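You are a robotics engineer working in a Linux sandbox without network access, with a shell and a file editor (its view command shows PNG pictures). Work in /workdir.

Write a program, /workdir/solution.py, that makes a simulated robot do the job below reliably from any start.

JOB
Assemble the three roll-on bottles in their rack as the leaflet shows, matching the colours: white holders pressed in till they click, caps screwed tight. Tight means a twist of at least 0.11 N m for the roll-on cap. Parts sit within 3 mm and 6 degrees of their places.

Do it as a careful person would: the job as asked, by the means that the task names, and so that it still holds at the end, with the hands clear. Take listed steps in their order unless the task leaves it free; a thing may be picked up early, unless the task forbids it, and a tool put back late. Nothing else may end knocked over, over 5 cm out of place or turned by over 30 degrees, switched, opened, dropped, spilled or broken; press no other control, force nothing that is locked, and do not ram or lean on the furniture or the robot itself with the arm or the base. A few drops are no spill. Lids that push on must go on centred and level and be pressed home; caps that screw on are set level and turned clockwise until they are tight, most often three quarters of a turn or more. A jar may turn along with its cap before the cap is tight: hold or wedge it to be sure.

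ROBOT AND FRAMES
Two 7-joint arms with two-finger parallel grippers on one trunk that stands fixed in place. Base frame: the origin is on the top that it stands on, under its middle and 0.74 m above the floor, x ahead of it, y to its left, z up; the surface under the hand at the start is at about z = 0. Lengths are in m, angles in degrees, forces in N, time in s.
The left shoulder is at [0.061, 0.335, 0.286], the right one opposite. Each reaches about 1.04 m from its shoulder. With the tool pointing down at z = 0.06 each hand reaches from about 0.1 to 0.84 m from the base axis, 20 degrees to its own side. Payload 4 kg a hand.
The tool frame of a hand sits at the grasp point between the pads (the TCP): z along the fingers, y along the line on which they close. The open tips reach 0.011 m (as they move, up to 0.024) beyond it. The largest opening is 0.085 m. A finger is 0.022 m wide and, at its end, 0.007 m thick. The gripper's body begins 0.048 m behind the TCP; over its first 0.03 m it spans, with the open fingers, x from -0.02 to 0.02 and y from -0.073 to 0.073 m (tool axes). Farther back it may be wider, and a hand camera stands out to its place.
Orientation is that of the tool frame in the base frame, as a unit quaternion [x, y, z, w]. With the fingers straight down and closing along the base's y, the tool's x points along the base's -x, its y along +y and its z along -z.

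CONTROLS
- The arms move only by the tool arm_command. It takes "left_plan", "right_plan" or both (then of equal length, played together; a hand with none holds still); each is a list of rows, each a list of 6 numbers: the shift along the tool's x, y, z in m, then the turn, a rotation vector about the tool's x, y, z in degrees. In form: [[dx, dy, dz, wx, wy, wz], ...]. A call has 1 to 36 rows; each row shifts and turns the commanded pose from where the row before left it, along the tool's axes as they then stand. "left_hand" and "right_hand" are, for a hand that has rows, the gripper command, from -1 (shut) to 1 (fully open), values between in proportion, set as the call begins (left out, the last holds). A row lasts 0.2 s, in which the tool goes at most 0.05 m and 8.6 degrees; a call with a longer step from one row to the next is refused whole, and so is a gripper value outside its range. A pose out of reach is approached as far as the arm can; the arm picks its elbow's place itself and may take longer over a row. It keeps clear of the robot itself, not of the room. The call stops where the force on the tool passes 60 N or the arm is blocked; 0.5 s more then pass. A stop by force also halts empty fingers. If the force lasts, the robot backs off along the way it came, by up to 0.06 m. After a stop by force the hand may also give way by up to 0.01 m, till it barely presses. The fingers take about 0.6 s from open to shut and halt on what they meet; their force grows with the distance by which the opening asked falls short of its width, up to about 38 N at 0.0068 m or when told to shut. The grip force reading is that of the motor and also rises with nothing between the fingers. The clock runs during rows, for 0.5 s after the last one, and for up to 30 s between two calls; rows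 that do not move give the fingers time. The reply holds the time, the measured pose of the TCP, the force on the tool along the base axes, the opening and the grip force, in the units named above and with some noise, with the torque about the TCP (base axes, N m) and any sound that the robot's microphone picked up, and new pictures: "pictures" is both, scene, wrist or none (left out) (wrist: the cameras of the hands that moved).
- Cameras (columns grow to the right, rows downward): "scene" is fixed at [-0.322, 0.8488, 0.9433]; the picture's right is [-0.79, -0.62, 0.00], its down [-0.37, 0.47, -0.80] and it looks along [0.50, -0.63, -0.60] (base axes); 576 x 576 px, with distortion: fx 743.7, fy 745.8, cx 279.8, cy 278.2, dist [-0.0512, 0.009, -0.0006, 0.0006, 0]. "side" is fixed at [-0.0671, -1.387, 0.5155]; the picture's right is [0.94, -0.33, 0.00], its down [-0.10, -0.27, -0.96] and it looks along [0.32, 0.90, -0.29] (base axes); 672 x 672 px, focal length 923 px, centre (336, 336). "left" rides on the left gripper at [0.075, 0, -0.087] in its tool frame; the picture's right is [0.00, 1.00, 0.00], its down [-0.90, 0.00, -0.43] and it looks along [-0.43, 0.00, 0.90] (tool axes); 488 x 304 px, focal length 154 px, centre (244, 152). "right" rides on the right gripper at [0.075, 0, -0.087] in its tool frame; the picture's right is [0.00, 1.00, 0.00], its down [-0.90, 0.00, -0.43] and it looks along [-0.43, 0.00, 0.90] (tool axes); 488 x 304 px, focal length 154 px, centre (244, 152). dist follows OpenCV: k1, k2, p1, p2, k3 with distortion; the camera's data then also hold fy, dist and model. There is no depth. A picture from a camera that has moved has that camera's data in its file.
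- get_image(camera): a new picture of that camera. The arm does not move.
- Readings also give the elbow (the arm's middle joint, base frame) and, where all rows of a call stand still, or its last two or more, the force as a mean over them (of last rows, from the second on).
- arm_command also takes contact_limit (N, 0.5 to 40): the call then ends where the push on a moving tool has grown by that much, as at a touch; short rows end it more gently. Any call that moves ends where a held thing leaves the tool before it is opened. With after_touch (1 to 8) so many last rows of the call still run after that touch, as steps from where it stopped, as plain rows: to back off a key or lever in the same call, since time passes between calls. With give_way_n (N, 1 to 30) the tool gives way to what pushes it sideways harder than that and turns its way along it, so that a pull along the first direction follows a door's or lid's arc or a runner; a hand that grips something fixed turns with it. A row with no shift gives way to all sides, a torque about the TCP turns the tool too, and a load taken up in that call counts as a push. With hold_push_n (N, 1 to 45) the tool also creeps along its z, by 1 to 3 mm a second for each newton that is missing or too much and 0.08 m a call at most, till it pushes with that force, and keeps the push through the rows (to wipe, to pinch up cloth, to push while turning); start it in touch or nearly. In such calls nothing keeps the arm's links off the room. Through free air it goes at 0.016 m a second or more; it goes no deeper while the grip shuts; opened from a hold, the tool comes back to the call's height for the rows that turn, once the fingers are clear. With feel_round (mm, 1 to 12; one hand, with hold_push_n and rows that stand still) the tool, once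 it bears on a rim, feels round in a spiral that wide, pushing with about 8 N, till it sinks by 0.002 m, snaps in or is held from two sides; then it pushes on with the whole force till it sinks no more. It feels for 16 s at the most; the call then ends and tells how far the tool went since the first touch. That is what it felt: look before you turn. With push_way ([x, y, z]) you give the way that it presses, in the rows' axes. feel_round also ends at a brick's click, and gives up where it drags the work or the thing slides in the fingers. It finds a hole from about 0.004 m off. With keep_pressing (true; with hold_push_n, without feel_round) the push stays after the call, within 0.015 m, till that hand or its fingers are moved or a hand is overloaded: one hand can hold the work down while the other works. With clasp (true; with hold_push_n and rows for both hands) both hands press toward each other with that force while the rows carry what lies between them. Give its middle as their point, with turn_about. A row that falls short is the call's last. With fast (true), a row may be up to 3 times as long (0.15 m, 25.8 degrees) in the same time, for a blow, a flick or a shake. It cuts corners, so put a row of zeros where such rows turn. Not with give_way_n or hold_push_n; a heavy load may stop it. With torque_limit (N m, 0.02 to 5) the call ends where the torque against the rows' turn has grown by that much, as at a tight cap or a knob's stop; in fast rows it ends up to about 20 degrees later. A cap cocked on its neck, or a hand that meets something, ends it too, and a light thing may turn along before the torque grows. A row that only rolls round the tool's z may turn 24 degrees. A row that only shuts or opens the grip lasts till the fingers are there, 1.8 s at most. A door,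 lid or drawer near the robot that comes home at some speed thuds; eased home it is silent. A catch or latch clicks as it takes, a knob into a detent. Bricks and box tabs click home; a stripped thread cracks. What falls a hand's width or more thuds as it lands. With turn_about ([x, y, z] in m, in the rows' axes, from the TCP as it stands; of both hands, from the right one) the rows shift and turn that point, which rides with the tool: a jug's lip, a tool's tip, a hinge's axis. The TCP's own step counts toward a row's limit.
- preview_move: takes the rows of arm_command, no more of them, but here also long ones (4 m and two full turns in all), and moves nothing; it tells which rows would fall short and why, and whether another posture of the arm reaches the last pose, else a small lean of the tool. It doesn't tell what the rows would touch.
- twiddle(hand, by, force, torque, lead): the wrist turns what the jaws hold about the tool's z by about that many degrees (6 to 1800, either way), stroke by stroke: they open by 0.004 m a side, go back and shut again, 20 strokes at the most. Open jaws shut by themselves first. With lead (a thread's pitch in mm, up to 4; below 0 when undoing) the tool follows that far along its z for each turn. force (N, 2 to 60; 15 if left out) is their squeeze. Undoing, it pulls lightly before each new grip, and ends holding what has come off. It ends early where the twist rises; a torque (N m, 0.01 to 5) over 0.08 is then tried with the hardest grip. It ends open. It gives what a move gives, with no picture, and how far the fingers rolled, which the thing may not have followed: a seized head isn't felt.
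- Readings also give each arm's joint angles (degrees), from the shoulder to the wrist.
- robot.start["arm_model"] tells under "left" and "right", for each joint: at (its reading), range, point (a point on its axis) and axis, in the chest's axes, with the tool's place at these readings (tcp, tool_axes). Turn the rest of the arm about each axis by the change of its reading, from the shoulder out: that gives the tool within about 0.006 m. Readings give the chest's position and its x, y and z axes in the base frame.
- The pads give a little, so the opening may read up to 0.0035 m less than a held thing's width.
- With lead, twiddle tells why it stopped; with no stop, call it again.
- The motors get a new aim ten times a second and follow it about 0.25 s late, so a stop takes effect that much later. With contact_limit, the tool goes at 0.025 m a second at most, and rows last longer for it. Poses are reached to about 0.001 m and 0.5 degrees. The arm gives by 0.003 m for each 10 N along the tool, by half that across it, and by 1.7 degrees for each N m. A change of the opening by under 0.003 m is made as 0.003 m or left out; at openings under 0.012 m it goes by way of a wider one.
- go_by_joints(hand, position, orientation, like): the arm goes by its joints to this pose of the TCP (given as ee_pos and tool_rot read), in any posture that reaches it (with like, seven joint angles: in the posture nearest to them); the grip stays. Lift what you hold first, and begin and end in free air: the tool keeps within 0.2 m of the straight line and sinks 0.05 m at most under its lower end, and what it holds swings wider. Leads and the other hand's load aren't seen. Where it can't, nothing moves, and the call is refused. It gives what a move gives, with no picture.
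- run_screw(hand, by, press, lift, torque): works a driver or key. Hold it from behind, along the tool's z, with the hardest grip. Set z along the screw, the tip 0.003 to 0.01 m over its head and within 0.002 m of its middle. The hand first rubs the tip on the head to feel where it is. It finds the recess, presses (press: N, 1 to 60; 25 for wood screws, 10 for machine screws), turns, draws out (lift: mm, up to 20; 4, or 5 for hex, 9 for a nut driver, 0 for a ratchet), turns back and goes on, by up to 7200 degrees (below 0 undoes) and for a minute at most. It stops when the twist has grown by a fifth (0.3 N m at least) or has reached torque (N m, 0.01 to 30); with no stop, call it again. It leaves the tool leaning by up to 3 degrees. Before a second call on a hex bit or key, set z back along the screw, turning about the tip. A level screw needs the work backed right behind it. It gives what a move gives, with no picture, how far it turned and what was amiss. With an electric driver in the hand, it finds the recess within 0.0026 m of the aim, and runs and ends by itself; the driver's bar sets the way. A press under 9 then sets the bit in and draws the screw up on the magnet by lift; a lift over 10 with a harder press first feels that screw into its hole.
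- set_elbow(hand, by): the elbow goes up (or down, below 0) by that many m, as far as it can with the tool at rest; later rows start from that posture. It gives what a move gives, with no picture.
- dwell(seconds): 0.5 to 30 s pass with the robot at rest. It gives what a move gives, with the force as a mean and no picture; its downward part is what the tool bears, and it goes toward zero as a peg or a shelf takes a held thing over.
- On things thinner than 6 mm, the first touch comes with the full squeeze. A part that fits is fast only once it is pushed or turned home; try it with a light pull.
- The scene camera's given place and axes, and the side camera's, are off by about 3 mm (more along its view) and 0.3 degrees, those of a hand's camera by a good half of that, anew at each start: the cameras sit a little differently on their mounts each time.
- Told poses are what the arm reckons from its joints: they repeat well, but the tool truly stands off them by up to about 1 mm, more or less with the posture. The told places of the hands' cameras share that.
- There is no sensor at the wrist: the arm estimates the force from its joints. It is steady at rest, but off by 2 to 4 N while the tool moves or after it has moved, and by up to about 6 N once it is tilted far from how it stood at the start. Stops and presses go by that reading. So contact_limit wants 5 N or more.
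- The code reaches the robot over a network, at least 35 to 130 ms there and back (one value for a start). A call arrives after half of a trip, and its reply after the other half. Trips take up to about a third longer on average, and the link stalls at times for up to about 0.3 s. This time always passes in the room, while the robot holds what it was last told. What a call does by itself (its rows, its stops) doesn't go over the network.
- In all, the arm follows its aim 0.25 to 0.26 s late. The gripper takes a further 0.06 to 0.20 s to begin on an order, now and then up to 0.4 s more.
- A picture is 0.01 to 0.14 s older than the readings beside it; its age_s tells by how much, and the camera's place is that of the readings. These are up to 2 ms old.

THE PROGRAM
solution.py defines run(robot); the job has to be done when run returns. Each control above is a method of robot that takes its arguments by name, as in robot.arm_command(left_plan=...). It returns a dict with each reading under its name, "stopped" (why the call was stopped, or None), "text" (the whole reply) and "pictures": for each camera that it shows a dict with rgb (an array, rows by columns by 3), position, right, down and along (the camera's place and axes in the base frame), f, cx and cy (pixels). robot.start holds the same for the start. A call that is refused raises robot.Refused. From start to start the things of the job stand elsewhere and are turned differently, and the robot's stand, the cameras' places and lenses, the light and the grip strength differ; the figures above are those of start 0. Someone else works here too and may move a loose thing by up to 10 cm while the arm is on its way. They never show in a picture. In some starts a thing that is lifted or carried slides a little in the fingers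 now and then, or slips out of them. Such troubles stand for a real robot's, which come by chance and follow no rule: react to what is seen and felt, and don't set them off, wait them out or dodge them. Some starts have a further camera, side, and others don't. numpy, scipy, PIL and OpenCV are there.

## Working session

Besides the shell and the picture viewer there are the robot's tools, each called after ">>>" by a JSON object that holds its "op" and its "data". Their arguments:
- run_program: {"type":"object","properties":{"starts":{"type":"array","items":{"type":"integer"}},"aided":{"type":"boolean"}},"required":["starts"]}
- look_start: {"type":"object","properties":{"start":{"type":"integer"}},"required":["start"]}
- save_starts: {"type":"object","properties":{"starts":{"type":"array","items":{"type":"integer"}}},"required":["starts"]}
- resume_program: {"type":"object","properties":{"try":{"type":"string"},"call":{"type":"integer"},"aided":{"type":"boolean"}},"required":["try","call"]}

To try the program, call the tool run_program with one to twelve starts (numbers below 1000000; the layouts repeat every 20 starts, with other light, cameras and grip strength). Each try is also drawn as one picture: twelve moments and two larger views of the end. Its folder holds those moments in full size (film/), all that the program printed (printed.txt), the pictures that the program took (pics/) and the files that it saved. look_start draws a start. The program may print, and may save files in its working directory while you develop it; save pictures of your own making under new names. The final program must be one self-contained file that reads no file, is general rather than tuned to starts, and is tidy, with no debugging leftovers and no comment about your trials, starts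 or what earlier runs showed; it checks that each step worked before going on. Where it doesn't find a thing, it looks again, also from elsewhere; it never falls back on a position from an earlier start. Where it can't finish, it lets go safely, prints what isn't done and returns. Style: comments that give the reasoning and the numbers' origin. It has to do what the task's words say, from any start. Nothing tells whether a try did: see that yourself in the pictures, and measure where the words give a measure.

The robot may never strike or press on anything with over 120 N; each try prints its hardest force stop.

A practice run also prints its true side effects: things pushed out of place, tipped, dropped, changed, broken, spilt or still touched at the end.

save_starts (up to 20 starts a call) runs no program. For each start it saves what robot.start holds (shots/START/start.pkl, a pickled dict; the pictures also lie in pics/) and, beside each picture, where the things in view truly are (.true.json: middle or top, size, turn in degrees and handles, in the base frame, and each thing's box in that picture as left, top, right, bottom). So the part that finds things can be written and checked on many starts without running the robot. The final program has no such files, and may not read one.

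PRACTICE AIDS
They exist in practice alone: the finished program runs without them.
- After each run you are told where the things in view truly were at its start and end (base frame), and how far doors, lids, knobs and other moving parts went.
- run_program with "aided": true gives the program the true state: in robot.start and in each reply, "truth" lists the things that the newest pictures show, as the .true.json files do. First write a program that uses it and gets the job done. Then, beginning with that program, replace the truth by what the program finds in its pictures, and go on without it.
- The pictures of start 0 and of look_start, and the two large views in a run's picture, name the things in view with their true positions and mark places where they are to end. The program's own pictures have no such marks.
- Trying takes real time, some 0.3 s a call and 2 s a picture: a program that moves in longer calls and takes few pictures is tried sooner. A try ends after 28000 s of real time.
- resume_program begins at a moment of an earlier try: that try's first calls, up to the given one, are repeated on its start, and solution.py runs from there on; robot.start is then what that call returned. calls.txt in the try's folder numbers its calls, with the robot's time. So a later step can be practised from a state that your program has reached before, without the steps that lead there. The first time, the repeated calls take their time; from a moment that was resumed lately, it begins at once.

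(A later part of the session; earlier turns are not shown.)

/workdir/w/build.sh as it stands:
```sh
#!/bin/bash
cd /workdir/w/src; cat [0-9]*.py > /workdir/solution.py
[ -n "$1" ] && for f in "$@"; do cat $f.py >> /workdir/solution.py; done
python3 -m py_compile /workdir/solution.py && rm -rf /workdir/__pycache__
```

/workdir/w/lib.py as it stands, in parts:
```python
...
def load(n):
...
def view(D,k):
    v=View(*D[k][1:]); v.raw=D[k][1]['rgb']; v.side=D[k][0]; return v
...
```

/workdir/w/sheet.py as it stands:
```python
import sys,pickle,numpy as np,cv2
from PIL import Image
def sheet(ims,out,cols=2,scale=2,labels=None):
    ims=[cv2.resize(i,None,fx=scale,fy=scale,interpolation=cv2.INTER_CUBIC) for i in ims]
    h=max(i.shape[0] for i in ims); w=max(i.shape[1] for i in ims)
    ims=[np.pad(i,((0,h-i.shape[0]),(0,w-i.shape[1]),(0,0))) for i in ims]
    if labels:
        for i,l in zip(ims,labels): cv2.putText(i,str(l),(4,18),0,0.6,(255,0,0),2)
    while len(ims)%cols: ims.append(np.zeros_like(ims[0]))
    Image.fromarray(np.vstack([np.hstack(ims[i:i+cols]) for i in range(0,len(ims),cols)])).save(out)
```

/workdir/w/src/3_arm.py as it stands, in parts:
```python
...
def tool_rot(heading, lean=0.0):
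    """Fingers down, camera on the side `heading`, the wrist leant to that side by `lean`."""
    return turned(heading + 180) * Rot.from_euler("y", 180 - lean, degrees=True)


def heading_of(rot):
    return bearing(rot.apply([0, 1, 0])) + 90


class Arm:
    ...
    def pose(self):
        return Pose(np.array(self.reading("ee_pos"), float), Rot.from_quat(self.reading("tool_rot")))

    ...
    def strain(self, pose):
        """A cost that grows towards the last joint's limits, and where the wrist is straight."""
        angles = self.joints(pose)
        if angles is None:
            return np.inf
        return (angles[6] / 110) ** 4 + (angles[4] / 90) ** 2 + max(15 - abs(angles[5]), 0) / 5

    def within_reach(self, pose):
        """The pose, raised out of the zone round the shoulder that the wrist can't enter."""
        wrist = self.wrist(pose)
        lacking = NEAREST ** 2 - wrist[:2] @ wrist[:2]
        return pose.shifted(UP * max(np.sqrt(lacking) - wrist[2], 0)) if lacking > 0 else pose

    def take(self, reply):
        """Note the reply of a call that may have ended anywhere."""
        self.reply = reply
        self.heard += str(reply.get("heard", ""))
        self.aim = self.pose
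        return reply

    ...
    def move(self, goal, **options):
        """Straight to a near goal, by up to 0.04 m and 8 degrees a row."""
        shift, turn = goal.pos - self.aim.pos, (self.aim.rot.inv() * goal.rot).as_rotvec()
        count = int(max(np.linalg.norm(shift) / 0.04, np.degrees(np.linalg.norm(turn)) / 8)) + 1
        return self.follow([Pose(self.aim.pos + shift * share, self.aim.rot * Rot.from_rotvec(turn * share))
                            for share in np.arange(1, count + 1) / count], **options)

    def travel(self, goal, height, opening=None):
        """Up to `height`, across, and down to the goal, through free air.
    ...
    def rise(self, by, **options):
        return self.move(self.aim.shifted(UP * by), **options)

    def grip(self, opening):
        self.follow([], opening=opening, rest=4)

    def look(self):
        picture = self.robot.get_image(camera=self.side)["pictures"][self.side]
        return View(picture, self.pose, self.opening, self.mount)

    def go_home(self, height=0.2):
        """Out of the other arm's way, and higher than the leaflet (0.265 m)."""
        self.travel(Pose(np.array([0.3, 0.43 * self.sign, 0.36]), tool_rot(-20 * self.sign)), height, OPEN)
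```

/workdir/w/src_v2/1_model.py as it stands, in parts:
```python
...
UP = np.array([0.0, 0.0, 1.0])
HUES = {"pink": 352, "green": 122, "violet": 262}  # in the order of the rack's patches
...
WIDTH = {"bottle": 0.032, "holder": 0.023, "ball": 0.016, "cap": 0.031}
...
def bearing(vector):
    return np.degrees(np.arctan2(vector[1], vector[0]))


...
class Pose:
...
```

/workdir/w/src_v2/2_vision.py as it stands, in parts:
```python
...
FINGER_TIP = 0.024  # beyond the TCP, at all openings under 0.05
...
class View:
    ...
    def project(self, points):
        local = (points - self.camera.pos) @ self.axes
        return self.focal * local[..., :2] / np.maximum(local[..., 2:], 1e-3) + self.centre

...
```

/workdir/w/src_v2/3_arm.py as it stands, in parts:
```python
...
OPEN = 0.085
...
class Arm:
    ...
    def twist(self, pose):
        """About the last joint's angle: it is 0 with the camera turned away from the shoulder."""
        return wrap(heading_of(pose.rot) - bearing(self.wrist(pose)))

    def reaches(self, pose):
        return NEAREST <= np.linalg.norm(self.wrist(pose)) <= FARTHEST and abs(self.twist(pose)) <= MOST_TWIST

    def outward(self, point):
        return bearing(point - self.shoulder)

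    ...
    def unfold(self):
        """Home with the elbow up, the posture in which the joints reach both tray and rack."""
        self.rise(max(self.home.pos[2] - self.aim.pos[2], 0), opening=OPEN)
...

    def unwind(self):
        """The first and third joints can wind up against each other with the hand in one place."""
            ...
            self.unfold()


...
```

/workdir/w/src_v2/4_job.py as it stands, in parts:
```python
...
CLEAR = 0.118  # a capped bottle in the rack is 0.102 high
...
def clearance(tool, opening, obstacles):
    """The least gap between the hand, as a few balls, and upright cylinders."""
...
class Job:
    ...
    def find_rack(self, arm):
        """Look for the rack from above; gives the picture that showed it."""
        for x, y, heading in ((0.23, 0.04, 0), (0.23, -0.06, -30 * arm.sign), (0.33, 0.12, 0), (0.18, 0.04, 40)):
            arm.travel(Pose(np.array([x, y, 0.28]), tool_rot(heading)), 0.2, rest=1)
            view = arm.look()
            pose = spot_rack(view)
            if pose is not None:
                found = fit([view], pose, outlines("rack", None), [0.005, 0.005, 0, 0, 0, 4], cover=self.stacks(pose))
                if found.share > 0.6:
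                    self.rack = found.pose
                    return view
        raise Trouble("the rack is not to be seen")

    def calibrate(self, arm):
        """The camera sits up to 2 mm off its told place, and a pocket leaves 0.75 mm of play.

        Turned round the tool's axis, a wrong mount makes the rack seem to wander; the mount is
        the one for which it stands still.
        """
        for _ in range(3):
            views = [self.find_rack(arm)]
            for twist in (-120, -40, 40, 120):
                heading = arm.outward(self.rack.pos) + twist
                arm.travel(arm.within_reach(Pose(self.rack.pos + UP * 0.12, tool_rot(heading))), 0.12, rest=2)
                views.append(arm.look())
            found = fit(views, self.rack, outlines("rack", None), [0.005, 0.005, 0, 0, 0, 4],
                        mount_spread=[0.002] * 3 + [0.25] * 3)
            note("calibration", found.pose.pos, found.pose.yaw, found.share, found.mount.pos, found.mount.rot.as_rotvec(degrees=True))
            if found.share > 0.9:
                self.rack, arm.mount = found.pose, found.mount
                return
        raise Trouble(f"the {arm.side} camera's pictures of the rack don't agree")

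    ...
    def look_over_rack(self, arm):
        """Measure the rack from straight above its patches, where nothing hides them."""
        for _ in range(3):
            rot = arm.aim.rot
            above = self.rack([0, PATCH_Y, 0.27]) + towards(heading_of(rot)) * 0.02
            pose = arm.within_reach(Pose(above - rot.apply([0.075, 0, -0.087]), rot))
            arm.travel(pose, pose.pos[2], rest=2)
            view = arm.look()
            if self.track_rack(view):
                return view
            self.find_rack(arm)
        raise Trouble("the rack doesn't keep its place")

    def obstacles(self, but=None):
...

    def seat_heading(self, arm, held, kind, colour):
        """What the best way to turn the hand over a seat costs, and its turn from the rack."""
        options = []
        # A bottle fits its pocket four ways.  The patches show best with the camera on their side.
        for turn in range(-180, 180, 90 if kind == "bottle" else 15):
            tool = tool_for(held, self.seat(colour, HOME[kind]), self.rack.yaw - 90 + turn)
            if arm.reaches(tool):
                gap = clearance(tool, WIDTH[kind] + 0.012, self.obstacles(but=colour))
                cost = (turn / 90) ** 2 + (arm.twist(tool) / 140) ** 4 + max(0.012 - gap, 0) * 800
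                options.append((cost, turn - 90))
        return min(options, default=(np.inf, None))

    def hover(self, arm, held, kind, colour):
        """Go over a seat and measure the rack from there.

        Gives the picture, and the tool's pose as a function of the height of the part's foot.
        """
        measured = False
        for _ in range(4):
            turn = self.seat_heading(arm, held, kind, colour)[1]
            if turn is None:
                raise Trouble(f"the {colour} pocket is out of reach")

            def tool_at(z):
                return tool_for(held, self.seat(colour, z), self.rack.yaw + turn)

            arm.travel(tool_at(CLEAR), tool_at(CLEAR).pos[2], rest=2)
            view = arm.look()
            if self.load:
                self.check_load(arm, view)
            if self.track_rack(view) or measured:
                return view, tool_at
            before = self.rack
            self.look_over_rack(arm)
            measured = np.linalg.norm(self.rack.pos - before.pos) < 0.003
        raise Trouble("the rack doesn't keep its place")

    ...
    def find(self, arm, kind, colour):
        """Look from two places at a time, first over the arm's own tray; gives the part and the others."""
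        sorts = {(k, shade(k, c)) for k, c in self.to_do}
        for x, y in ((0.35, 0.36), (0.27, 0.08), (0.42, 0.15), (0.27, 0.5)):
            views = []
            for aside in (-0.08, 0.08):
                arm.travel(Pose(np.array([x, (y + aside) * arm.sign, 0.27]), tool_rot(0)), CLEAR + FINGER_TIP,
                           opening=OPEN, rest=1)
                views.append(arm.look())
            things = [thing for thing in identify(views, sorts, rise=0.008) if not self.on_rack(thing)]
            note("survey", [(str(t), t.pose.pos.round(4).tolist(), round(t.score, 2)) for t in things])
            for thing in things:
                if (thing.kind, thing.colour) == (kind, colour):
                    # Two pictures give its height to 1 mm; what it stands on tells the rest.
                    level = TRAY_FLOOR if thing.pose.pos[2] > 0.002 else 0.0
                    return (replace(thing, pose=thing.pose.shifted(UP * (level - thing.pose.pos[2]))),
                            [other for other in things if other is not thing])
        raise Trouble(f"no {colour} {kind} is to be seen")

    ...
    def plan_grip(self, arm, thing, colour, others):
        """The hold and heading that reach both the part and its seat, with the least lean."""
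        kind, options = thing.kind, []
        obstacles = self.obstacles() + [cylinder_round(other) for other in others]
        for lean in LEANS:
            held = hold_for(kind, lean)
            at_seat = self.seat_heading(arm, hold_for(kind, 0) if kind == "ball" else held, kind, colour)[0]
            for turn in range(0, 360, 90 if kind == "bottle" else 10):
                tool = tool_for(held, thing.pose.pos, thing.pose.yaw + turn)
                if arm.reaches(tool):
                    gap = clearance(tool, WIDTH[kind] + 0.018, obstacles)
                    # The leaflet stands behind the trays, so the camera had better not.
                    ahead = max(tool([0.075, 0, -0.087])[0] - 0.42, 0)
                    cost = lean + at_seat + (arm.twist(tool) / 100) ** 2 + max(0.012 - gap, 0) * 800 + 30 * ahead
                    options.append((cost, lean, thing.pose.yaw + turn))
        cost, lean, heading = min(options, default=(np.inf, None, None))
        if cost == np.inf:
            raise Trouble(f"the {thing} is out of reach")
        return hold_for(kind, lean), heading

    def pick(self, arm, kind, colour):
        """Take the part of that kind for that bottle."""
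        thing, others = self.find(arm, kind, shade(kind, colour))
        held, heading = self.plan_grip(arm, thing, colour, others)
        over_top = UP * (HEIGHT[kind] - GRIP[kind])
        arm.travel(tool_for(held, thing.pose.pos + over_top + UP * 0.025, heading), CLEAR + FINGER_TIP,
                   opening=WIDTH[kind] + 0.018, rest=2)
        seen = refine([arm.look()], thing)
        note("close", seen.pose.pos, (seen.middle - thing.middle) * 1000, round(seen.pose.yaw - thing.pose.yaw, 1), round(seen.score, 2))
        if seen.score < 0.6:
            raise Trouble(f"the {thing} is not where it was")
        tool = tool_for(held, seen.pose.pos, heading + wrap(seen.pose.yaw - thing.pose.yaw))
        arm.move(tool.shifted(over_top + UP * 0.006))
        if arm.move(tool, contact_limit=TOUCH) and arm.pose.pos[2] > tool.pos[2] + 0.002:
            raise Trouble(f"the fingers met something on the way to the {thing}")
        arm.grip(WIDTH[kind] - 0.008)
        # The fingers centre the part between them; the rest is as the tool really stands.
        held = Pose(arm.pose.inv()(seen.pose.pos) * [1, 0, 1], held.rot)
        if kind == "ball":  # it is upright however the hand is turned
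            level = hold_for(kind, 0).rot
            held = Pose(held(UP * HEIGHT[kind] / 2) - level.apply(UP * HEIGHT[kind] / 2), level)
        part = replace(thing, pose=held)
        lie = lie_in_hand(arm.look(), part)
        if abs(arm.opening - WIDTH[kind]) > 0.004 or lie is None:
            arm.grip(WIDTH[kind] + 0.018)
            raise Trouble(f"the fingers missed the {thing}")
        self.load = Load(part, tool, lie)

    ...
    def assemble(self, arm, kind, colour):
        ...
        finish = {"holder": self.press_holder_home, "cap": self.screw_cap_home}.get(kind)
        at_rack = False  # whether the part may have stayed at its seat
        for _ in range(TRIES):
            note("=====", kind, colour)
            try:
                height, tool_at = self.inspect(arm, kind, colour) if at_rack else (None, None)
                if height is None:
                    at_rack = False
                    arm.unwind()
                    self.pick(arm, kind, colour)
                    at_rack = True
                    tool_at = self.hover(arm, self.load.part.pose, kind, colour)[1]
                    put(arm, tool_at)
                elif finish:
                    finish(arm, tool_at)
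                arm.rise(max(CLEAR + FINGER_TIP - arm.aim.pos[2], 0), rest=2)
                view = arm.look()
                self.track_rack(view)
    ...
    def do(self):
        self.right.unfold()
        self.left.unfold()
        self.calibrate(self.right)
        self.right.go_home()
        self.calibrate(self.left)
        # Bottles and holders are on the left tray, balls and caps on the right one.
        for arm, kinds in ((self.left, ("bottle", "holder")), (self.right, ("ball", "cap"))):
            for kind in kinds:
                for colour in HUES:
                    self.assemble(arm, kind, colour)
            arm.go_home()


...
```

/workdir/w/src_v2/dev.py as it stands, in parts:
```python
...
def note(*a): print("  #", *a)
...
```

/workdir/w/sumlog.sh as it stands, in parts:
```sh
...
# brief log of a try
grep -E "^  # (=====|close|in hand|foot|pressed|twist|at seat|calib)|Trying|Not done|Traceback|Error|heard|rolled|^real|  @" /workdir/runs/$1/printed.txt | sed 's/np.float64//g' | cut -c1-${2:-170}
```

```bash
cd /workdir/w; python3 - <<'E'
import re
p='src/4_job.py'; s=open(p).read()
s=s.replace('''            arm.travel(Pose(np.array([x, y, 0.28]), tool_rot(heading)), 0.2, rest=1)''','''            arm.travel(Pose(np.array([x, y, 0.28]), tool_rot(heading)), 0.2)''')
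s=s.replace('''                heading = arm.outward(self.rack.pos) + twist
                arm.travel(arm.within_reach(Pose(self.rack.pos + UP * 0.12, tool_rot(heading))), 0.12, rest=2)''','''                heading = bearing(self.rack.pos - arm.shoulder) + twist
                arm.travel(arm.within_reach(Pose(self.rack.pos + UP * 0.12, tool_rot(heading))), 0.12)''')
s=s.replace("arm.travel(pose, pose.pos[2], rest=2)","arm.travel(pose, pose.pos[2])")
s=s.replace('''            if arm.reaches(tool):
                gap = clearance(tool, WIDTH[kind] + 0.012, self.obstacles(but=colour))
                cost = (turn / 90) ** 2 + (arm.twist(tool) / 140) ** 4 + max(0.012 - gap, 0) * 800
                options.append((cost, turn - 90))''','''            if arm.strain(tool) < np.inf:
                gap = clearance(tool, WIDTH[kind] + 0.012, self.obstacles(but=colour))
                cost = (turn / 90) ** 2 + arm.strain(tool) / 2 + max(0.012 - gap, 0) * 800
                options.append((cost, turn - 90))''')
s=s.replace("tool_at(CLEAR).pos[2], rest=2)","tool_at(CLEAR).pos[2])")
s=s.replace('''CLEAR + FINGER_TIP,
                           opening=OPEN, rest=1)''','''CLEAR + FINGER_TIP, OPEN)''')
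s=s.replace("if arm.reaches(tool):","if arm.strain(tool) < np.inf:").replace("(arm.twist(tool) / 100) ** 2","arm.strain(tool)")
s=s.replace("opening=WIDTH[kind] + 0.018, rest=2)","WIDTH[kind] + 0.018)")
s=s.replace("                    arm.unwind()\n","")
s=s.replace('''        self.right.unfold()
        self.left.unfold()
''','''        self.right.go_home(height=0.36)
        self.left.go_home(height=0.36)
''')
open(p,'w').write(s)
E
cat > src/exp.py <<'E'
def run(robot):
    J = Job(robot)
    rng = np.random.default_rng(int(robot.start["left_ee_pos"][0] * 1e4))
    J.right.go_home(height=0.36); J.left.go_home(height=0.36)
    J.calibrate(J.right); J.right.go_home(); J.calibrate(J.left)
    for arm, kinds in ((J.left, ("holder", "bottle")), (J.right, ("ball", "cap"))):
        for kind in kinds:
            for colour in HUES:
                note("=====", kind, colour)
                try:
                    J.pick(arm, kind, colour)
                    h = rng.uniform(0.03, 0.11)
                    arm.rise(h)
                    lean = rng.uniform(0, 40) if kind != "ball" else 0
                    arm.move(Pose(arm.aim.pos, tool_rot(heading_of(arm.aim.rot), -lean)))
                    note("drop", h, lean, arm.pose.pos)
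                    arm.grip(0.06); J.load = None
                    arm.take(robot.dwell(seconds=2))
                except (Trouble, robot.Refused) as t:
                    print("Trying again", t); J.load = None
            for x, y in ((0.35, 0.36), (0.27, 0.08), (0.45, 0.3)):
                for aside in (-0.08, 0.08):
                    arm.travel(Pose(np.array([x, (y + aside) * arm.sign, 0.27]), tool_rot(0)), CLEAR + FINGER_TIP, OPEN)
                    arm.look()
            T = robot.get_image(camera=arm.side)["truth"] + robot.get_image(camera="scene")["truth"]
            done = []
            for t in T:
                if t["name"] == {"holder": "ball holder", "bottle": "roll-on bottle", "ball": "roller ball", "cap": "roll-on cap"}[kind] and t["centre"] not in done and t["centre"][2] > 0:
                    done.append(t["centre"])
                    note("closeups", t)
                    c = np.array(t["centre"])
                    for turn in (-100, 0, 100):
                        try:
                            arm.travel(arm.within_reach(Pose(c * [1, 1, 0] + UP * 0.13, tool_rot(bearing(c - arm.shoulder) + turn))), 0.15)
                            arm.look()
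                        except (Trouble, robot.Refused) as e:
                            print("Trying again", e)
        arm.go_home()
E
./build.sh dev exp; grep -n "reaches\|twist(" src/4_job.py
```

```text
37:    # A leaning finger reaches lower with one corner: a ball goes near that, to spare its seat.
60:    found = fit([view], view.tool * part.pose, outlines(part.kind, part.colour), spread, pivot, reaches=(6, 3, 2, 2))
387:                    cover=self.stacks(self.rack, but=colour), reaches=(3, 2, 2)) for proud in (0, 0.006, 0.012)]
```

>>> {"op": "run_program", "data": {"starts": [3,4], "aided": true}}

```text
start 3: the program ran to its end; ended at 847 s after 465 calls; force stops 0; side effects: none; picture: runs/017_start3/film.png
truly, at the start (base frame, m): capping rack middle [0.173, 0.017, 0.015], turned -60.0 degrees; roll-on bottle middle [0.411, 0.336, 0.04], turned -76.0 degrees; roller ball middle [0.24, -0.415, 0.013], turned -91.0 degrees; roll-on bottle middle [0.429, 0.266, 0.04], turned -76.0 degrees; roller ball middle [0.243, -0.271, 0.013], turned -91.0 degrees; roll-on bottle middle [0.394, 0.406, 0.04], turned -76.0 degrees; roller ball middle [0.241, -0.343, 0.013], turned -91.0 degrees; ball holder middle [0.278, 0.377, 0.015], turned -76.0 degrees; roll-on cap middle [0.363, -0.273, 0.023], turned -91.0 degrees; ball holder middle [0.295, 0.307, 0.015], turned -76.0 degrees; roll-on cap middle [0.361, -0.345, 0.023], turned -91.0 degrees; ball holder middle [0.312, 0.238, 0.015], turned -76.0 degrees; roll-on cap middle [0.36, -0.417, 0.023], turned -91.0 degrees; roll-on leaflet middle [0.568, -0.4, 0.133], turned -91.0 degrees; second roll-on tray middle [0.301, -0.344, 0.006], turned -91.0 degrees; first roll-on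 tray middle [0.353, 0.322, 0.006], turned -76.0 degrees
truly, at the end (base frame, m): capping rack middle [0.173, 0.017, 0.015], turned -60.0 degrees; roll-on bottle middle [0.47, 0.327, 0.022], turned -84.0 degrees; roller ball middle [0.221, -0.417, 0.013], turned -94.0 degrees; roll-on bottle middle [0.444, 0.194, 0.021], turned 104.0 degrees; roller ball middle [0.218, -0.269, 0.013], turned -94.0 degrees; roll-on bottle middle [0.391, 0.417, 0.022], turned -75.0 degrees; roller ball middle [0.241, -0.343, 0.013], turned -91.0 degrees; ball holder middle [0.278, 0.377, 0.015], turned -76.0 degrees; roll-on cap middle [0.418, -0.316, 0.023], turned -94.0 degrees; ball holder middle [0.295, 0.307, 0.015], turned -76.0 degrees; roll-on cap middle [0.388, -0.329, 0.02], turned -62.0 degrees; ball holder middle [0.321, 0.236, 0.015], turned -135.0 degrees; roll-on cap middle [0.371, -0.426, 0.023], turned -97.0 degrees; second roll-on tray middle [0.301, -0.344, 0.006], turned -91.0 degrees; first roll-on tray middle [0.353, 0.322, 0.006], turned -76.0 degrees; roll-on leaflet middle [0.568, -0.4, 0.133], turned -91.0 degrees
0.041]}
      813.3 r [ 387.9 -329.7  150.6] h100.3 l0.5 w85.3 g0.1 F[-0.4, -0.1, -1.6] T0.1 q[ -1  16  -2 121   1  43  99] 
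      824.0 r [ 371.2 -425.8  149.9] h242.8 l0.1 w85.3 g0.0 F[1.8, 0.3, -1.6] T0.04 q[ -18   16   -1  122    0   42 -100] 
      825.2 r [ 370.3 -426.6  129.9] h242.8 l0.1 w85.3 g0.1 F[0.4, 0.8, 1.1] T0.08 q[ -18   18   -1  124    0   38 -100] 
  @ roll-on bottle [0.47, 0.327, 0.022] tool [-715.6  256.   109.1] tilt 87 yaw -84.0
  @ roll-on bottle [0.444, 0.194, 0.021] tool [-585.4  218.2  109.9] tilt 106 yaw 104.0
  @ roll-on bottle [0.391, 0.417, 0.022] tool [-759.5  367.4  109.3] tilt 87 yaw -75.0
  @ roll-on cap [0.388, -0.329, 0.02] tool [-94.8  28.7 110. ] tilt 90 yaw -62.0
    [view 115 right]
      826.0 r [ 370.3 -425.8  150.3] h242.8 l0.1 w85.3 g0.0 F[1.6, -0.2, -1.0] T0.02 q[ -18   15    0  122    0   42 -100] 
      831.8 r [ 371.  -425.9  149.9] h-17.4 l0.2 w85.3 g0.2 F[1.4, -0.7, -0.8] T0.04 q[-18  16  -1 122   1  42  -1] 
      833.0 r [ 370.3 -425.7  130.3] h-16.9 l0.2 w85.3 g0.1 F[0.3, -0.6, -0.3] T0.11 q[-18  18  -1 124   0  38   0] 
  @ roll-on bottle [0.47, 0.327, 0.022] tool [-123.5 -748.7  111.3] tilt 87 yaw -84.0
  @ roll-on bottle [0.444, 0.194, 0.021] tool [-109.7 -613.9  111.8] tilt 106 yaw 104.0
  @ roll-on bottle [0.391, 0.417, 0.022] tool [-225.2 -811.9  111.6] tilt 87 yaw -75.0
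  @ roll-on cap [0.388, -0.329, 0.02] tool [-11.1 -97.2 110.7] tilt 90 yaw -62.0
    [view 116 right]
      833.8 r [ 370.6 -426.   150.2] h-16.9 l0.3 w85.3 g0.1 F[0.5, -0.1, 0.5] T0.05 q[-18  16  -1 122   0  42   0] 
      839.5 r [ 370.8 -425.8  149.9] h82.9 l0.2 w85.3 g0.0 F[1.9, 0.0, 0.0] T-0.1 q[-19  16  -2 122   1  42 100] 
      840.6 r [ 371.1 -425.8  130.1] h82.9 l0.0 w85.3 g0.0 F[1.6, -0.5, 0.2] T0.07 q[-19  18  -2 124   1  38  99] 
  @ roll-on bottle [0.47, 0.327, 0.022] tool [759.3   4.7 108.1] tilt 87 yaw -84.0
  @ roll-on bottle [0.444, 0.194, 0.021] tool [624.1  -4.6 109.1] tilt 106 yaw 104.0
  @ roll-on bottle [0.391, 0.417, 0.022] tool [838.7 -84.9 108.1] tilt 87 yaw -75.0
  @ roll-on cap [0.388, -0.329, 0.02] tool [ 98.1   4.8 110.1] tilt 90 yaw -62.0
    [view 117 right]
      841.7 r [ 370.9 -426.2  200.3] h82.9 l0.2 w85.3 g0.1 F[0.5, 0.0, -0.4] T0.04 q[-19  10  -2 117   0  53 100] 
      845.3 r [ 300.1 -430.2  360.3] h20.1 l0.2 w85.3 g0.0 F[2.1, 0.0, -2.1] T-0.12 q[-21  -7   2 103   0  84  43] 
      846.6 r [ 300.1 -430.1  360. ] h20.1 l0.1 w85.3 g0.0 F[2.1, 0.0, -2.1] T-0.13 q[-20  -7   2 103   0  84  43]

start 4: the program ran to its end; ended at 904 s after 474 calls; force stops 0; side effects: none; picture: runs/017_start4/film.png
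truly, at the start (base frame, m): capping rack middle [0.195, 0.052, 0.015], turned 113.0 degrees; roll-on bottle middle [0.43, 0.382, 0.04], turned -75.0 degrees; roller ball middle [0.247, -0.391, 0.013], turned -90.0 degrees; roll-on bottle middle [0.449, 0.312, 0.04], turned -75.0 degrees; roller ball middle [0.248, -0.247, 0.013], turned -90.0 degrees; roll-on bottle middle [0.411, 0.451, 0.04], turned -75.0 degrees; roller ball middle [0.248, -0.319, 0.013], turned -90.0 degrees; ball holder middle [0.295, 0.419, 0.015], turned -75.0 degrees; roll-on cap middle [0.368, -0.248, 0.023], turned -90.0 degrees; ball holder middle [0.314, 0.35, 0.015], turned -75.0 degrees; roll-on cap middle [0.368, -0.32, 0.023], turned -90.0 degrees; ball holder middle [0.333, 0.28, 0.015], turned -75.0 degrees; roll-on cap middle [0.367, -0.392, 0.023], turned -90.0 degrees; roll-on leaflet middle [0.56, -0.33, 0.133], turned -90.0 degrees; second roll-on tray middle [0.308, -0.32, 0.006], turned -90.0 degrees; first roll-on tray middle [0.372, 0.366, 0.006], turned -75.0 degrees
truly, at the end (base frame, m): capping rack middle [0.195, 0.052, 0.015], turned 113.0 degrees; roll-on bottle middle [0.424, 0.404, 0.04], turned -76.0 degrees; roller ball middle [0.227, -0.392, 0.013], turned -87.0 degrees; roll-on bottle middle [0.498, 0.329, 0.022], turned -120.0 degrees; roller ball middle [0.225, -0.245, 0.013], turned -95.0 degrees; roll-on bottle middle [0.405, 0.472, 0.04], turned -75.0 degrees; roller ball middle [0.226, -0.319, 0.013], turned -91.0 degrees; ball holder middle [0.295, 0.419, 0.015], turned -75.0 degrees; roll-on cap middle [0.423, -0.245, 0.02], turned -60.0 degrees; ball holder middle [0.322, 0.348, 0.015], turned -59.0 degrees; roll-on cap middle [0.405,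 -0.291, 0.02], turned -55.0 degrees; ball holder middle [0.32, 0.254, 0.016], turned 47.0 degrees; roll-on cap middle [0.42, -0.396, 0.02], turned -126.0 degrees; first roll-on tray middle [0.372, 0.366, 0.006], turned -75.0 degrees; second roll-on tray middle [0.307, -0.32, 0.006], turned -90.0 degrees; roll-on leaflet middle [0.56, -0.33, 0.133], turned -90.0 degrees
8  20   3 115  -2  45 -98] 
      881.2 r [ 419.9 -396.   129.9] h249.5 l0.4 w85.2 g0.0 F[-0.9, 0.3, 0.4] T-0.06 q[ -8  22   3 116  -2  42 -98] 
  @ roll-on bottle [0.498, 0.329, 0.022] tool [-706.8  180.5  106.1] tilt 88 yaw -120.0
  @ roll-on cap [0.423, -0.245, 0.02] tool [-142.9   49.5  109.6] tilt 90 yaw -60.0
  @ roll-on cap [0.405, -0.291, 0.02] tool [-93.5  50.2 109.8] tilt 89 yaw -55.0
  @ ball holder [0.32, 0.254, 0.016] tool [-574.2  320.9  113.4] tilt 69 yaw 47.0
  @ roll-on cap [0.42, -0.396, 0.02] tool [ -0.5  -0.6 109.9] tilt 89 yaw -126.0
    [view 116 right]
      882.2 r [ 420.4 -396.4  149.7] h249.5 l0.2 w85.2 g0.0 F[-1.4, -0.1, 0.2] T-0.06 q[ -8  20   4 115  -1  45 -98] 
      888.0 r [ 419.7 -396.1  149.4] h-10.3 l0.2 w85.2 g0.0 F[-1.4, 0.2, -0.6] T-0.04 q[-12  20  -1 115   1  45   0] 
      889.2 r [ 420.2 -395.2  130.8] h-10.3 l0.0 w85.2 g0.1 F[0.4, -0.3, -0.1] T0.03 q[-12  22  -1 116   1  41  -1] 
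  @ roll-on bottle [0.498, 0.329, 0.022] tool [ -53.3 -726.4  108.8] tilt 88 yaw -120.0
  @ roll-on cap [0.423, -0.245, 0.02] tool [ -24.2 -148.3  110.8] tilt 90 yaw -60.0
  @ roll-on cap [0.405, -0.291, 0.02] tool [-33.6 -99.8 110.8] tilt 89 yaw -55.0
  @ ball holder [0.32, 0.254, 0.016] tool [-215.  -620.7  114.8] tilt 69 yaw 47.0
  @ roll-on cap [0.42, -0.396, 0.02] tool [ -0.1   0.8 110.8] tilt 89 yaw -126.0
    [view 117 right]
      890.1 r [ 420.7 -396.1  150. ] h-10.3 l0.1 w85.2 g0.0 F[1.0, 1.2, -0.3] T-0.06 q[-12  20  -1 115   1  45   0] 
      896.0 r [ 420.3 -395.6  150.1] h89.5 l0.2 w85.2 g0.1 F[-1.6, -0.4, 1.0] T0.1 q[-11  20  -1 115   1  45  99] 
      897.2 r [ 419.2 -396.6  129.8] h89.4 l0.3 w85.2 g0.1 F[-1.5, 0.8, 1.2] T-0.16 q[-12  22  -2 117   1  41 100] 
  @ roll-on bottle [0.498, 0.329, 0.022] tool [726.3  70.1 109.1] tilt 88 yaw -120.0
  @ roll-on cap [0.423, -0.245, 0.02] tool [151.5   1.6 110. ] tilt 90 yaw -60.0
  @ roll-on cap [0.405, -0.291, 0.02] tool [105.3 -15.9 109.9] tilt 89 yaw -55.0
  @ ball holder [0.32, 0.254, 0.016] tool [ 649.3 -107.   114.3] tilt 69 yaw 47.0
  @ roll-on cap [0.42, -0.396, 0.02] tool [  0.5   0.3 109.8] tilt 89 yaw -126.0
    [view 118 right]
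      898.5 r [ 419.3 -396.6  200.2] h89.4 l0.4 w85.2 g0.0 F[-0.9, -1.0, -0.8] T-0.05 q[-12  15  -2 111   0  54 100] 
      902.2 r [ 300.  -430.2  360.1] h20.1 l0.3 w85.2 g0.0 F[0.0, 0.2, 0.1] T-0.09 q[-22  -7   1 103   0  84  43] 
      903.6 r [ 300.  -429.6  359.9] h19.8 l0.3 w85.2 g0.1 F[-0.4, 0.9, 0.5] T-0.11 q[-22  -7   1 103   0  84  42]
```

```bash
cd /workdir/runs
for r in 017_start3 017_start4; do echo $r; grep -E "# (=====|drop|closeups|calib)|Trying|^real|heard" $r/printed.txt | sed 's/np.float64//g' | sed -E "s/'size'.*'yaw'/yaw/; s/, 'box.*//; s/ g[0-9.]+ F.* q\[[^]]*\]//" | cut -c1-170; done; sed -n 1,40p 017_start3/printed.txt | cut -c1-150
```

```text
017_start3
  # calibration [0.1734 0.0174 0.    ] -60.20202996745791 1.0 [-0.001  -0.0296 -0.1125] [ 0.0096 -0.0833  0.0144]
  # calibration [0.174  0.0175 0.    ] -60.05268834388097 1.0 [-0.     -0.0302 -0.11  ] [ 0.1172 -0.2246 -0.024 ]
  # ===== holder pink
  # drop 0.049309613846313105 4.088985132212666 [0.3132 0.2382 0.0904]
  # ===== holder green
  # drop 0.0799912811110115 13.25526521599068 [0.3144 0.2371 0.121 ]
  # ===== holder violet
  # drop 0.05444652185087391 7.808229631899528 [0.3166 0.2382 0.0946]
  # closeups {'name': 'ball holder', 'centre': [0.278, 0.377, 0.015], yaw: -76.0, 'tilt': 0, 'foot_top_z': [0.005, 0.025]}
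  # closeups {'name': 'ball holder', 'centre': [0.295, 0.307, 0.015], yaw: -76.0, 'tilt': 0, 'foot_top_z': [0.005, 0.025]}
  # closeups {'name': 'ball holder', 'centre': [0.321, 0.236, 0.015], yaw: -135.0, 'tilt': 0, 'foot_top_z': [0.005, 0.025]}
  # ===== bottle pink
  # drop 0.0778932917461819 17.069176937486375 [0.4115 0.3367 0.142 ]
  # ===== bottle green
  # drop 0.09124330711650168 7.557623779519922 [0.4286 0.2668 0.1556]
      331.2 l [428.6 266.8 155.6] h-75.9 l7.3 w59.9 heard: thud
  # ===== bottle violet
  # drop 0.061508526672669046 36.08104935097299 [0.3941 0.406  0.126 ]
  # closeups {'name': 'roll-on bottle', 'centre': [0.47, 0.327, 0.022], yaw: -84.0, 'tilt': 87, 'foot_top_z': [0.005, 0.04]}
  # closeups {'name': 'roll-on bottle', 'centre': [0.444, 0.194, 0.021], yaw: 104.0, 'tilt': 106, 'foot_top_z': [-0.004, 0.046]}
  # closeups {'name': 'roll-on bottle', 'centre': [0.391, 0.417, 0.022], yaw: -75.0, 'tilt': 87, 'foot_top_z': [0.005, 0.04]}
  # ===== ball pink
  # drop 0.06426277264702704 0 [ 0.2405 -0.4145  0.1003]
  # ===== ball green
  # drop 0.05352369750020591 0 [ 0.2432 -0.271   0.0896]
  # ===== ball violet
  # drop 0.10022465925643038 0 [ 0.242  -0.3437  0.1367]
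  # closeups {'name': 'roller ball', 'centre': [0.221, -0.417, 0.013], yaw: -94.0, 'tilt': 88, 'foot_top_z': [0.005, 0.021]}
  # closeups {'name': 'roller ball', 'centre': [0.218, -0.269, 0.013], yaw: -94.0, 'tilt': 34, 'foot_top_z': [0.002, 0.025]}
  # closeups {'name': 'roller ball', 'centre': [0.241, -0.343, 0.013], yaw: -91.0, 'tilt': 83, 'foot_top_z': [0.002, 0.024]}
  # ===== cap pink
Trying again the pink cap is not where it was
  # ===== cap green
  # drop 0.07556698504458548 5.6961725723942624 [ 0.3616 -0.3444  0.1189]
  # ===== cap violet
  # drop 0.03445190336121125 38.45679402797197 [ 0.3612 -0.4166  0.0779]
  # closeups {'name': 'roll-on cap', 'centre': [0.418, -0.316, 0.023], yaw: -94.0, 'tilt': 0, 'foot_top_z': [0.005, 0.041]}
  # closeups {'name': 'roll-on cap', 'centre': [0.388, -0.329, 0.02], yaw: -62.0, 'tilt': 90, 'foot_top_z': [-0.002, 0.042]}
  # closeups {'name': 'roll-on cap', 'centre': [0.371, -0.426, 0.023], yaw: -97.0, 'tilt': 0, 'foot_top_z': [0.005, 0.041]}
017_start4
  # calibration [0.1952 0.0524 0.    ] 113.06786632298069 1.0 [-0.0023 -0.0287 -0.1124] [-0.1477 -0.0661  0.0149]
  # calibration [0.1955 0.052  0.    ] 113.1322894092587 1.0 [-0.0012 -0.0313 -0.109 ] [ 0.0386 -0.1744 -0.0224]
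  # ===== holder pink
  # drop 0.06105407531083681 12.102582614900026 [0.3335 0.2807 0.101 ]
  # ===== holder green
  # drop 0.06740216912528907 5.1293984547209925 [0.3144 0.3504 0.1079]
  # ===== holder violet
  # drop 0.07376002266939216 29.36476878680913 [0.3178 0.3484 0.1139]
  # closeups {'name': 'ball holder', 'centre': [0.295, 0.419, 0.015], yaw: -75.0, 'tilt': 0, 'foot_top_z': [0.005, 0.025]}
  # closeups {'name': 'ball holder', 'centre': [0.322, 0.348, 0.015], yaw: -59.0, 'tilt': 0, 'foot_top_z': [0.005, 0.025]}
  # closeups {'name': 'ball holder', 'centre': [0.32, 0.254, 0.016], yaw: 47.0, 'tilt': 69, 'foot_top_z': [0.0, 0.032]}
  # ===== bottle pink
  # drop 0.10199711621800801 20.330778214379453 [0.4304 0.3824 0.1667]
      316.6 l [430.4 381.9 166.3] h106.2 l20.5 w60.0 heard: thud
  # ===== bottle green
  # drop 0.0739158673178134 27.366494578814702 [0.4492 0.3122 0.1387]
  # ===== bottle violet
  # drop 0.06542848152240413 20.429447745431176 [0.4107 0.451  0.1292]
  # closeups {'name': 'roll-on bottle', 'centre': [0.424, 0.404, 0.04], yaw: -76.0, 'tilt': 0, 'foot_top_z': [0.005, 0.074]}
  # closeups {'name': 'roll-on bottle', 'centre': [0.498, 0.329, 0.022], yaw: -120.0, 'tilt': 88, 'foot_top_z': [0.005, 0.04]}
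  # closeups {'name': 'roll-on bottle', 'centre': [0.405, 0.472, 0.04], yaw: -75.0, 'tilt': 0, 'foot_top_z': [0.005, 0.074]}
  # ===== ball pink
  # drop 0.058268820947948885 0 [ 0.246  -0.3903  0.0948]
  # ===== ball green
  # drop 0.10248000099454349 0 [ 0.2461 -0.2473  0.1378]
      562.6 r [ 246.  -247.5  137.5] h20.2 l0.2 w60.8 heard: thud
  # ===== ball violet
  # drop 0.04118003749927835 0 [ 0.248  -0.3194  0.0776]
  # closeups {'name': 'roller ball', 'centre': [0.227, -0.392, 0.013], yaw: -87.0, 'tilt': 36, 'foot_top_z': [0.001, 0.025]}
  # closeups {'name': 'roller ball', 'centre': [0.225, -0.245, 0.013], yaw: -95.0, 'tilt': 51, 'foot_top_z': [0.001, 0.025]}
  # closeups {'name': 'roller ball', 'centre': [0.226, -0.319, 0.013], yaw: -91.0, 'tilt': 106, 'foot_top_z': [0.003, 0.023]}
  # ===== cap pink
  # drop 0.07642584992496929 30.238134416603547 [ 0.3692 -0.2481  0.1205]
  # ===== cap green
  # drop 0.05047792511938742 26.40657498145991 [ 0.3676 -0.3194  0.0934]
  # ===== cap violet
  # drop 0.06421628271639124 25.00172632946232 [ 0.3668 -0.3907  0.1074]
  # closeups {'name': 'roll-on cap', 'centre': [0.423, -0.245, 0.02], yaw: -60.0, 'tilt': 90, 'foot_top_z': [0.002, 0.039]}
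  # closeups {'name': 'roll-on cap', 'centre': [0.405, -0.291, 0.02], yaw: -55.0, 'tilt': 89, 'foot_top_z': [-0.002, 0.042]}
  # closeups {'name': 'roll-on cap', 'centre': [0.42, -0.396, 0.02], yaw: -126.0, 'tilt': 89, 'foot_top_z': [0.0, 0.04]}
      1.0 r [ 496.8 -219.9  359.9] h179.9 l0.3 w85.3 g0.1 F[0.4, 0.0, -1.3] T-0.33 q[-21  30 -63  72  27  92 143] 
      6.8 r [ 299.9 -429.7  360. ] h20.0 l0.4 w85.3 g0.0 F[1.8, -0.3, -1.8] T-0.1 q[-26  -7  -3 103   0  84  43] 
      8.1 r [ 300.2 -430.7  359.8] h20.1 l0.4 w85.3 g0.0 F[1.0, 0.5, -0.3] T-0.01 q[-26  -7  -2 104   0  83  44] 
      8.9 l [364.9  92.1 360. ] h180.2 l0.3 w85.3 g0.0 F[-0.1, 0.0, -1.8] T-0.04 q[ 21  11 -20  85   4  84 138] 
      14.4 l [299.6 430.3 359.9] h-19.8 l0.1 w85.3 g0.1 F[0.0, -0.9, 0.2] T-0.05 q[-22  -7   1 103   0  84  43] 
      15.7 l [300.3 429.3 359.9] h-20.3 l0.2 w85.3 g0.0 F[-1.0, -0.5, -0.1] T0.01 q[-22  -7   1 103   0  84  43] 
      21.9 r [230.1  40.  280. ] h-0.1 l0.2 w85.3 g0.0 F[2.0, -1.0, 0.5] T-0.1 q[ 64  15  -2  94   1  71 -66] 
      23.1 r [230.3  40.  279.8] h-0.2 l0.2 w85.3 g0.0 F[2.0, -1.0, 0.5] T-0.12 q[ 64  15  -2  94   1  71 -66] 
    [view 1 right]
      28.3 r [175.2  16.6 120.2] h-48.4 l0.2 w85.3 g0.1 F[1.4, -0.2, 1.9] T0.02 q[  72   23    1  117   -1   40 -119] 
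      29.4 r [174.4  15.9 120. ] h-48.4 l0.4 w85.3 g0.0 F[0.6, -1.3, 0.1] T0.03 q[  73   23    2  118    0   39 -120] 
    [view 2 right]
      34.2 r [174.9  16.7 119.9] h31.4 l0.1 w85.3 g0.0 F[0.7, 0.4, -0.8] T-0.08 q[ 71  23  -1 117   1  39 -41] 
      35.4 r [174.9  16.7 119.9] h31.8 l0.1 w85.3 g0.1 F[0.7, 0.1, -0.9] T-0.07 q[ 70  23  -1 117   1  39 -41] 
    [view 3 right]
      40.2 r [175.1  16.3 119.8] h111.8 l0.1 w85.3 g0.1 F[2.6, -1.4, -1.0] T0.01 q[ 70  23  -2 117   1  40  39] 
      41.4 r [175.1  16.3 119.9] h111.8 l0.1 w85.3 g0.1 F[2.7, -1.4, -1.1] T0.0 q[ 70  23  -2 117   1  40  39] 
    [view 4 right]
      46.2 r [174.7  16.2 119.9] h191.6 l0.3 w85.3 g0.0 F[1.3, 0.6, 0.1] T0.08 q[ 70  23  -1 118   1  39 120] 
      47.4 r [174.9  16.5 120. ] h191.6 l0.3 w85.3 g0.0 F[0.4, 0.3, -0.2] T0.13 q[ 71  23  -1 117   1  40 119] 
    [view 5 right]
  # calibration [0.1734 0.0174 0.    ] -60.20202996745791 1.0 [-0.001  -0.0296 -0.1125] [ 0.0096 -0.0833  0.0144]
      48.7 r [175.5  17.1 200.6] h191.6 l0.3 w85.3 g0.1 F[1.2, 0.0, -2.0] T0.02 q[ 69  15  -3 110   1  55 119] 
      53.6 r [ 299.7 -430.1  360.2] h20.0 l0.2 w85.3 g0.1 F[0.2, 0.0, 0.2] T-0.12 q[-19  -7   3 104   0  84  43] 
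      54.9 r [ 300.  -429.9  360.2] h20.1 l0.4 w85.3 g0.1 F[-0.2, 0.1, -0.6] T-0.14 q[-19  -7   3 103   1  84  42] 
      60.8 l [229.6  39.7 279.7] h-0.2 l0.2 w85.3 g0.1 F[0.6, 0.9, 0.5] T-0.01 q[ 56   6  -4 105   0  69 -60] 
      62.0 l [230.7  40.2 280.5] h0.3 l0.3 w85.3 g0.1 F[-0.2, -0.3, -0.1] T-0.06 q[ 56   6  -4 105   1  69 -60] 
    [view 6 left]
      73.5 l [172.8  15.1 119.6] h169.8 l0.1 w85.3 g0.0 F[-0.1, 0.4, 1.5] T-0.03 q[ 71  20   1 123  -1  37 121] 
      74.7 l [172.9  14.8 120.7] h169.8 l0.0 w85.3 g0.1 F[-0.2, 0.1, 1.0] T-0.07 q[ 71  20   1 123  -1  37 121] 
    [view 7 left]
      79.6 l [172.9  14.9 120.2] h249.6 l0.3 w85.3 g0.0 F[-0.5, -0.4, 1.3] T0.02 q[ 70  20   0 123  -1  37  41] 
      80.7 l [172.9  15.  120.3] h249.6 l0.3 w85.3 g0.0 F[-0.5, 0.8, 0.1] T-0.04 q[ 70  20   0 123   0  37  41] 
    [view 8 left]
      85.5 l [172.9  14.8 119.5] h-30.4 l0.2 w85.3 g0.0 F[-0.4, -0.1, 1.2] T0.02 q[ 71  20   1 123  -1  37 -39] 
      86.6 l [172.8  14.7 120.4] h-30.4 l0.2 w85.3 g0.0 F[-1.3, 0.2, 0.5] T-0.04 q[ 71  20   1 123  -1  37 -39] 
    [view 9 left]
      91.5 l [173.4  14.7 119.9] h49.8 l0.1 w85.3 g0.0 F[-0.9, -0.1, 0.1] T-0.05 q[  72   20    2  123   -1   37 -119] 
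      92.6 l [172.1  14.9 119.7] h49.8 l0.1 w85.3 g0.1 F[-0.2, -0.9, -0.1] T-0.06 q[  72   20    2  123   -1   37 -119] 
    [view 10 left]
```

```bash
cd /workdir/w; for r in 017_start3 017_start4; do grep -E "# (closeups)|\[view" ../runs/$r/printed.txt | sed -E "s/.*'name': '([^']*)'.*'tilt': ([0-9]+).*/\n\1 \2:/; s/ +\[view ([0-9]+).*/\1/" | tr '\n' ' ' ; echo; done
python3 - <<'E'
import sys; sys.path.insert(0,'/workdir/w')
from lib import *
D3=load((17,3)); D4=load((17,4))
import re
def groups(r):
    out=[]; 
    for l in open(f'/workdir/runs/{r}/printed.txt'):
        if '# closeups' in l: out.append([eval(l.split('closeups')[1])])
        m=re.search(r'\[view (\d+)',l)
        if m and out and len(out[-1])<4: out[-1].append(int(m.group(1)))
    return out
ims=[];lab=[]
for D,r in ((D3,'017_start3'),(D4,'017_start4')):
    for g in groups(r):
        t=g[0]
        if t['tilt']>3 and 'roller' not in t['name']:
            for k in g[1:]:
                v=view(D,k); c=v.project(np.array(t['centre'])).astype(int)
                ims.append(v.raw[c[1]-36:c[1]+36,c[0]-36:c[0]+36]); lab.append(f"{r[-1]}:{k} {t['tilt']}")
sheet(ims,'/workdir/w/z.png',6,3,lab)
E
```

```text
1 2 3 4 5 6 7 8 9 10 11 12 13 14 15 16 17 18 19 20 21 22 23 24 25 26 27 28  ball holder 0: 29 30 31  ball holder 0: 32 33 34  ball holder 0: 35 36 37 38 39 40 41 42 43 44 45 46 47 48 49 50 51 52 53 54 55  roll-on bottle 87: 56 57 58  roll-on bottle 106: 59 60 61  roll-on bottle 87: 62 63 64 65 66 67 68 69 70 71 72 73 74 75 76 77 78 79 80 81 82  roller ball 88: 83 84 85  roller ball 34: 86 87 88  roller ball 83: 89 90 91 92 93 94 95 96 97 98 99 100 101 102 103 104 105 106 107 108  roll-on cap 0: 109 110 111  roll-on cap 90: 112 113 114  roll-on cap 0: 115 116 117 
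1 2 3 4 5 6 7 8 9 10 11 12 13 14 15 16 17 18 19 20 21 22 23 24 25 26 27 28  ball holder 0: 29 30 31  ball holder 0: 32 33 34  ball holder 69: 35 36 37 38 39 40 41 42 43 44 45 46 47 48 49 50 51 52 53 54 55  roll-on bottle 0: 56 57 58  roll-on bottle 88: 59 60 61  roll-on bottle 0: 62 63 64 65 66 67 68 69 70 71 72 73 74 75 76 77 78 79 80 81 82  roller ball 36: 83 84 85  roller ball 51: 86 87 88  roller ball 106: 89 90 91 92 93 94 95 96 97 98 99 100 101 102 103 104 105 106 107 108 109  roll-on cap 90: 110 111 112  roll-on cap 89: 113 114 115  roll-on cap 89: 116 117 118 
```

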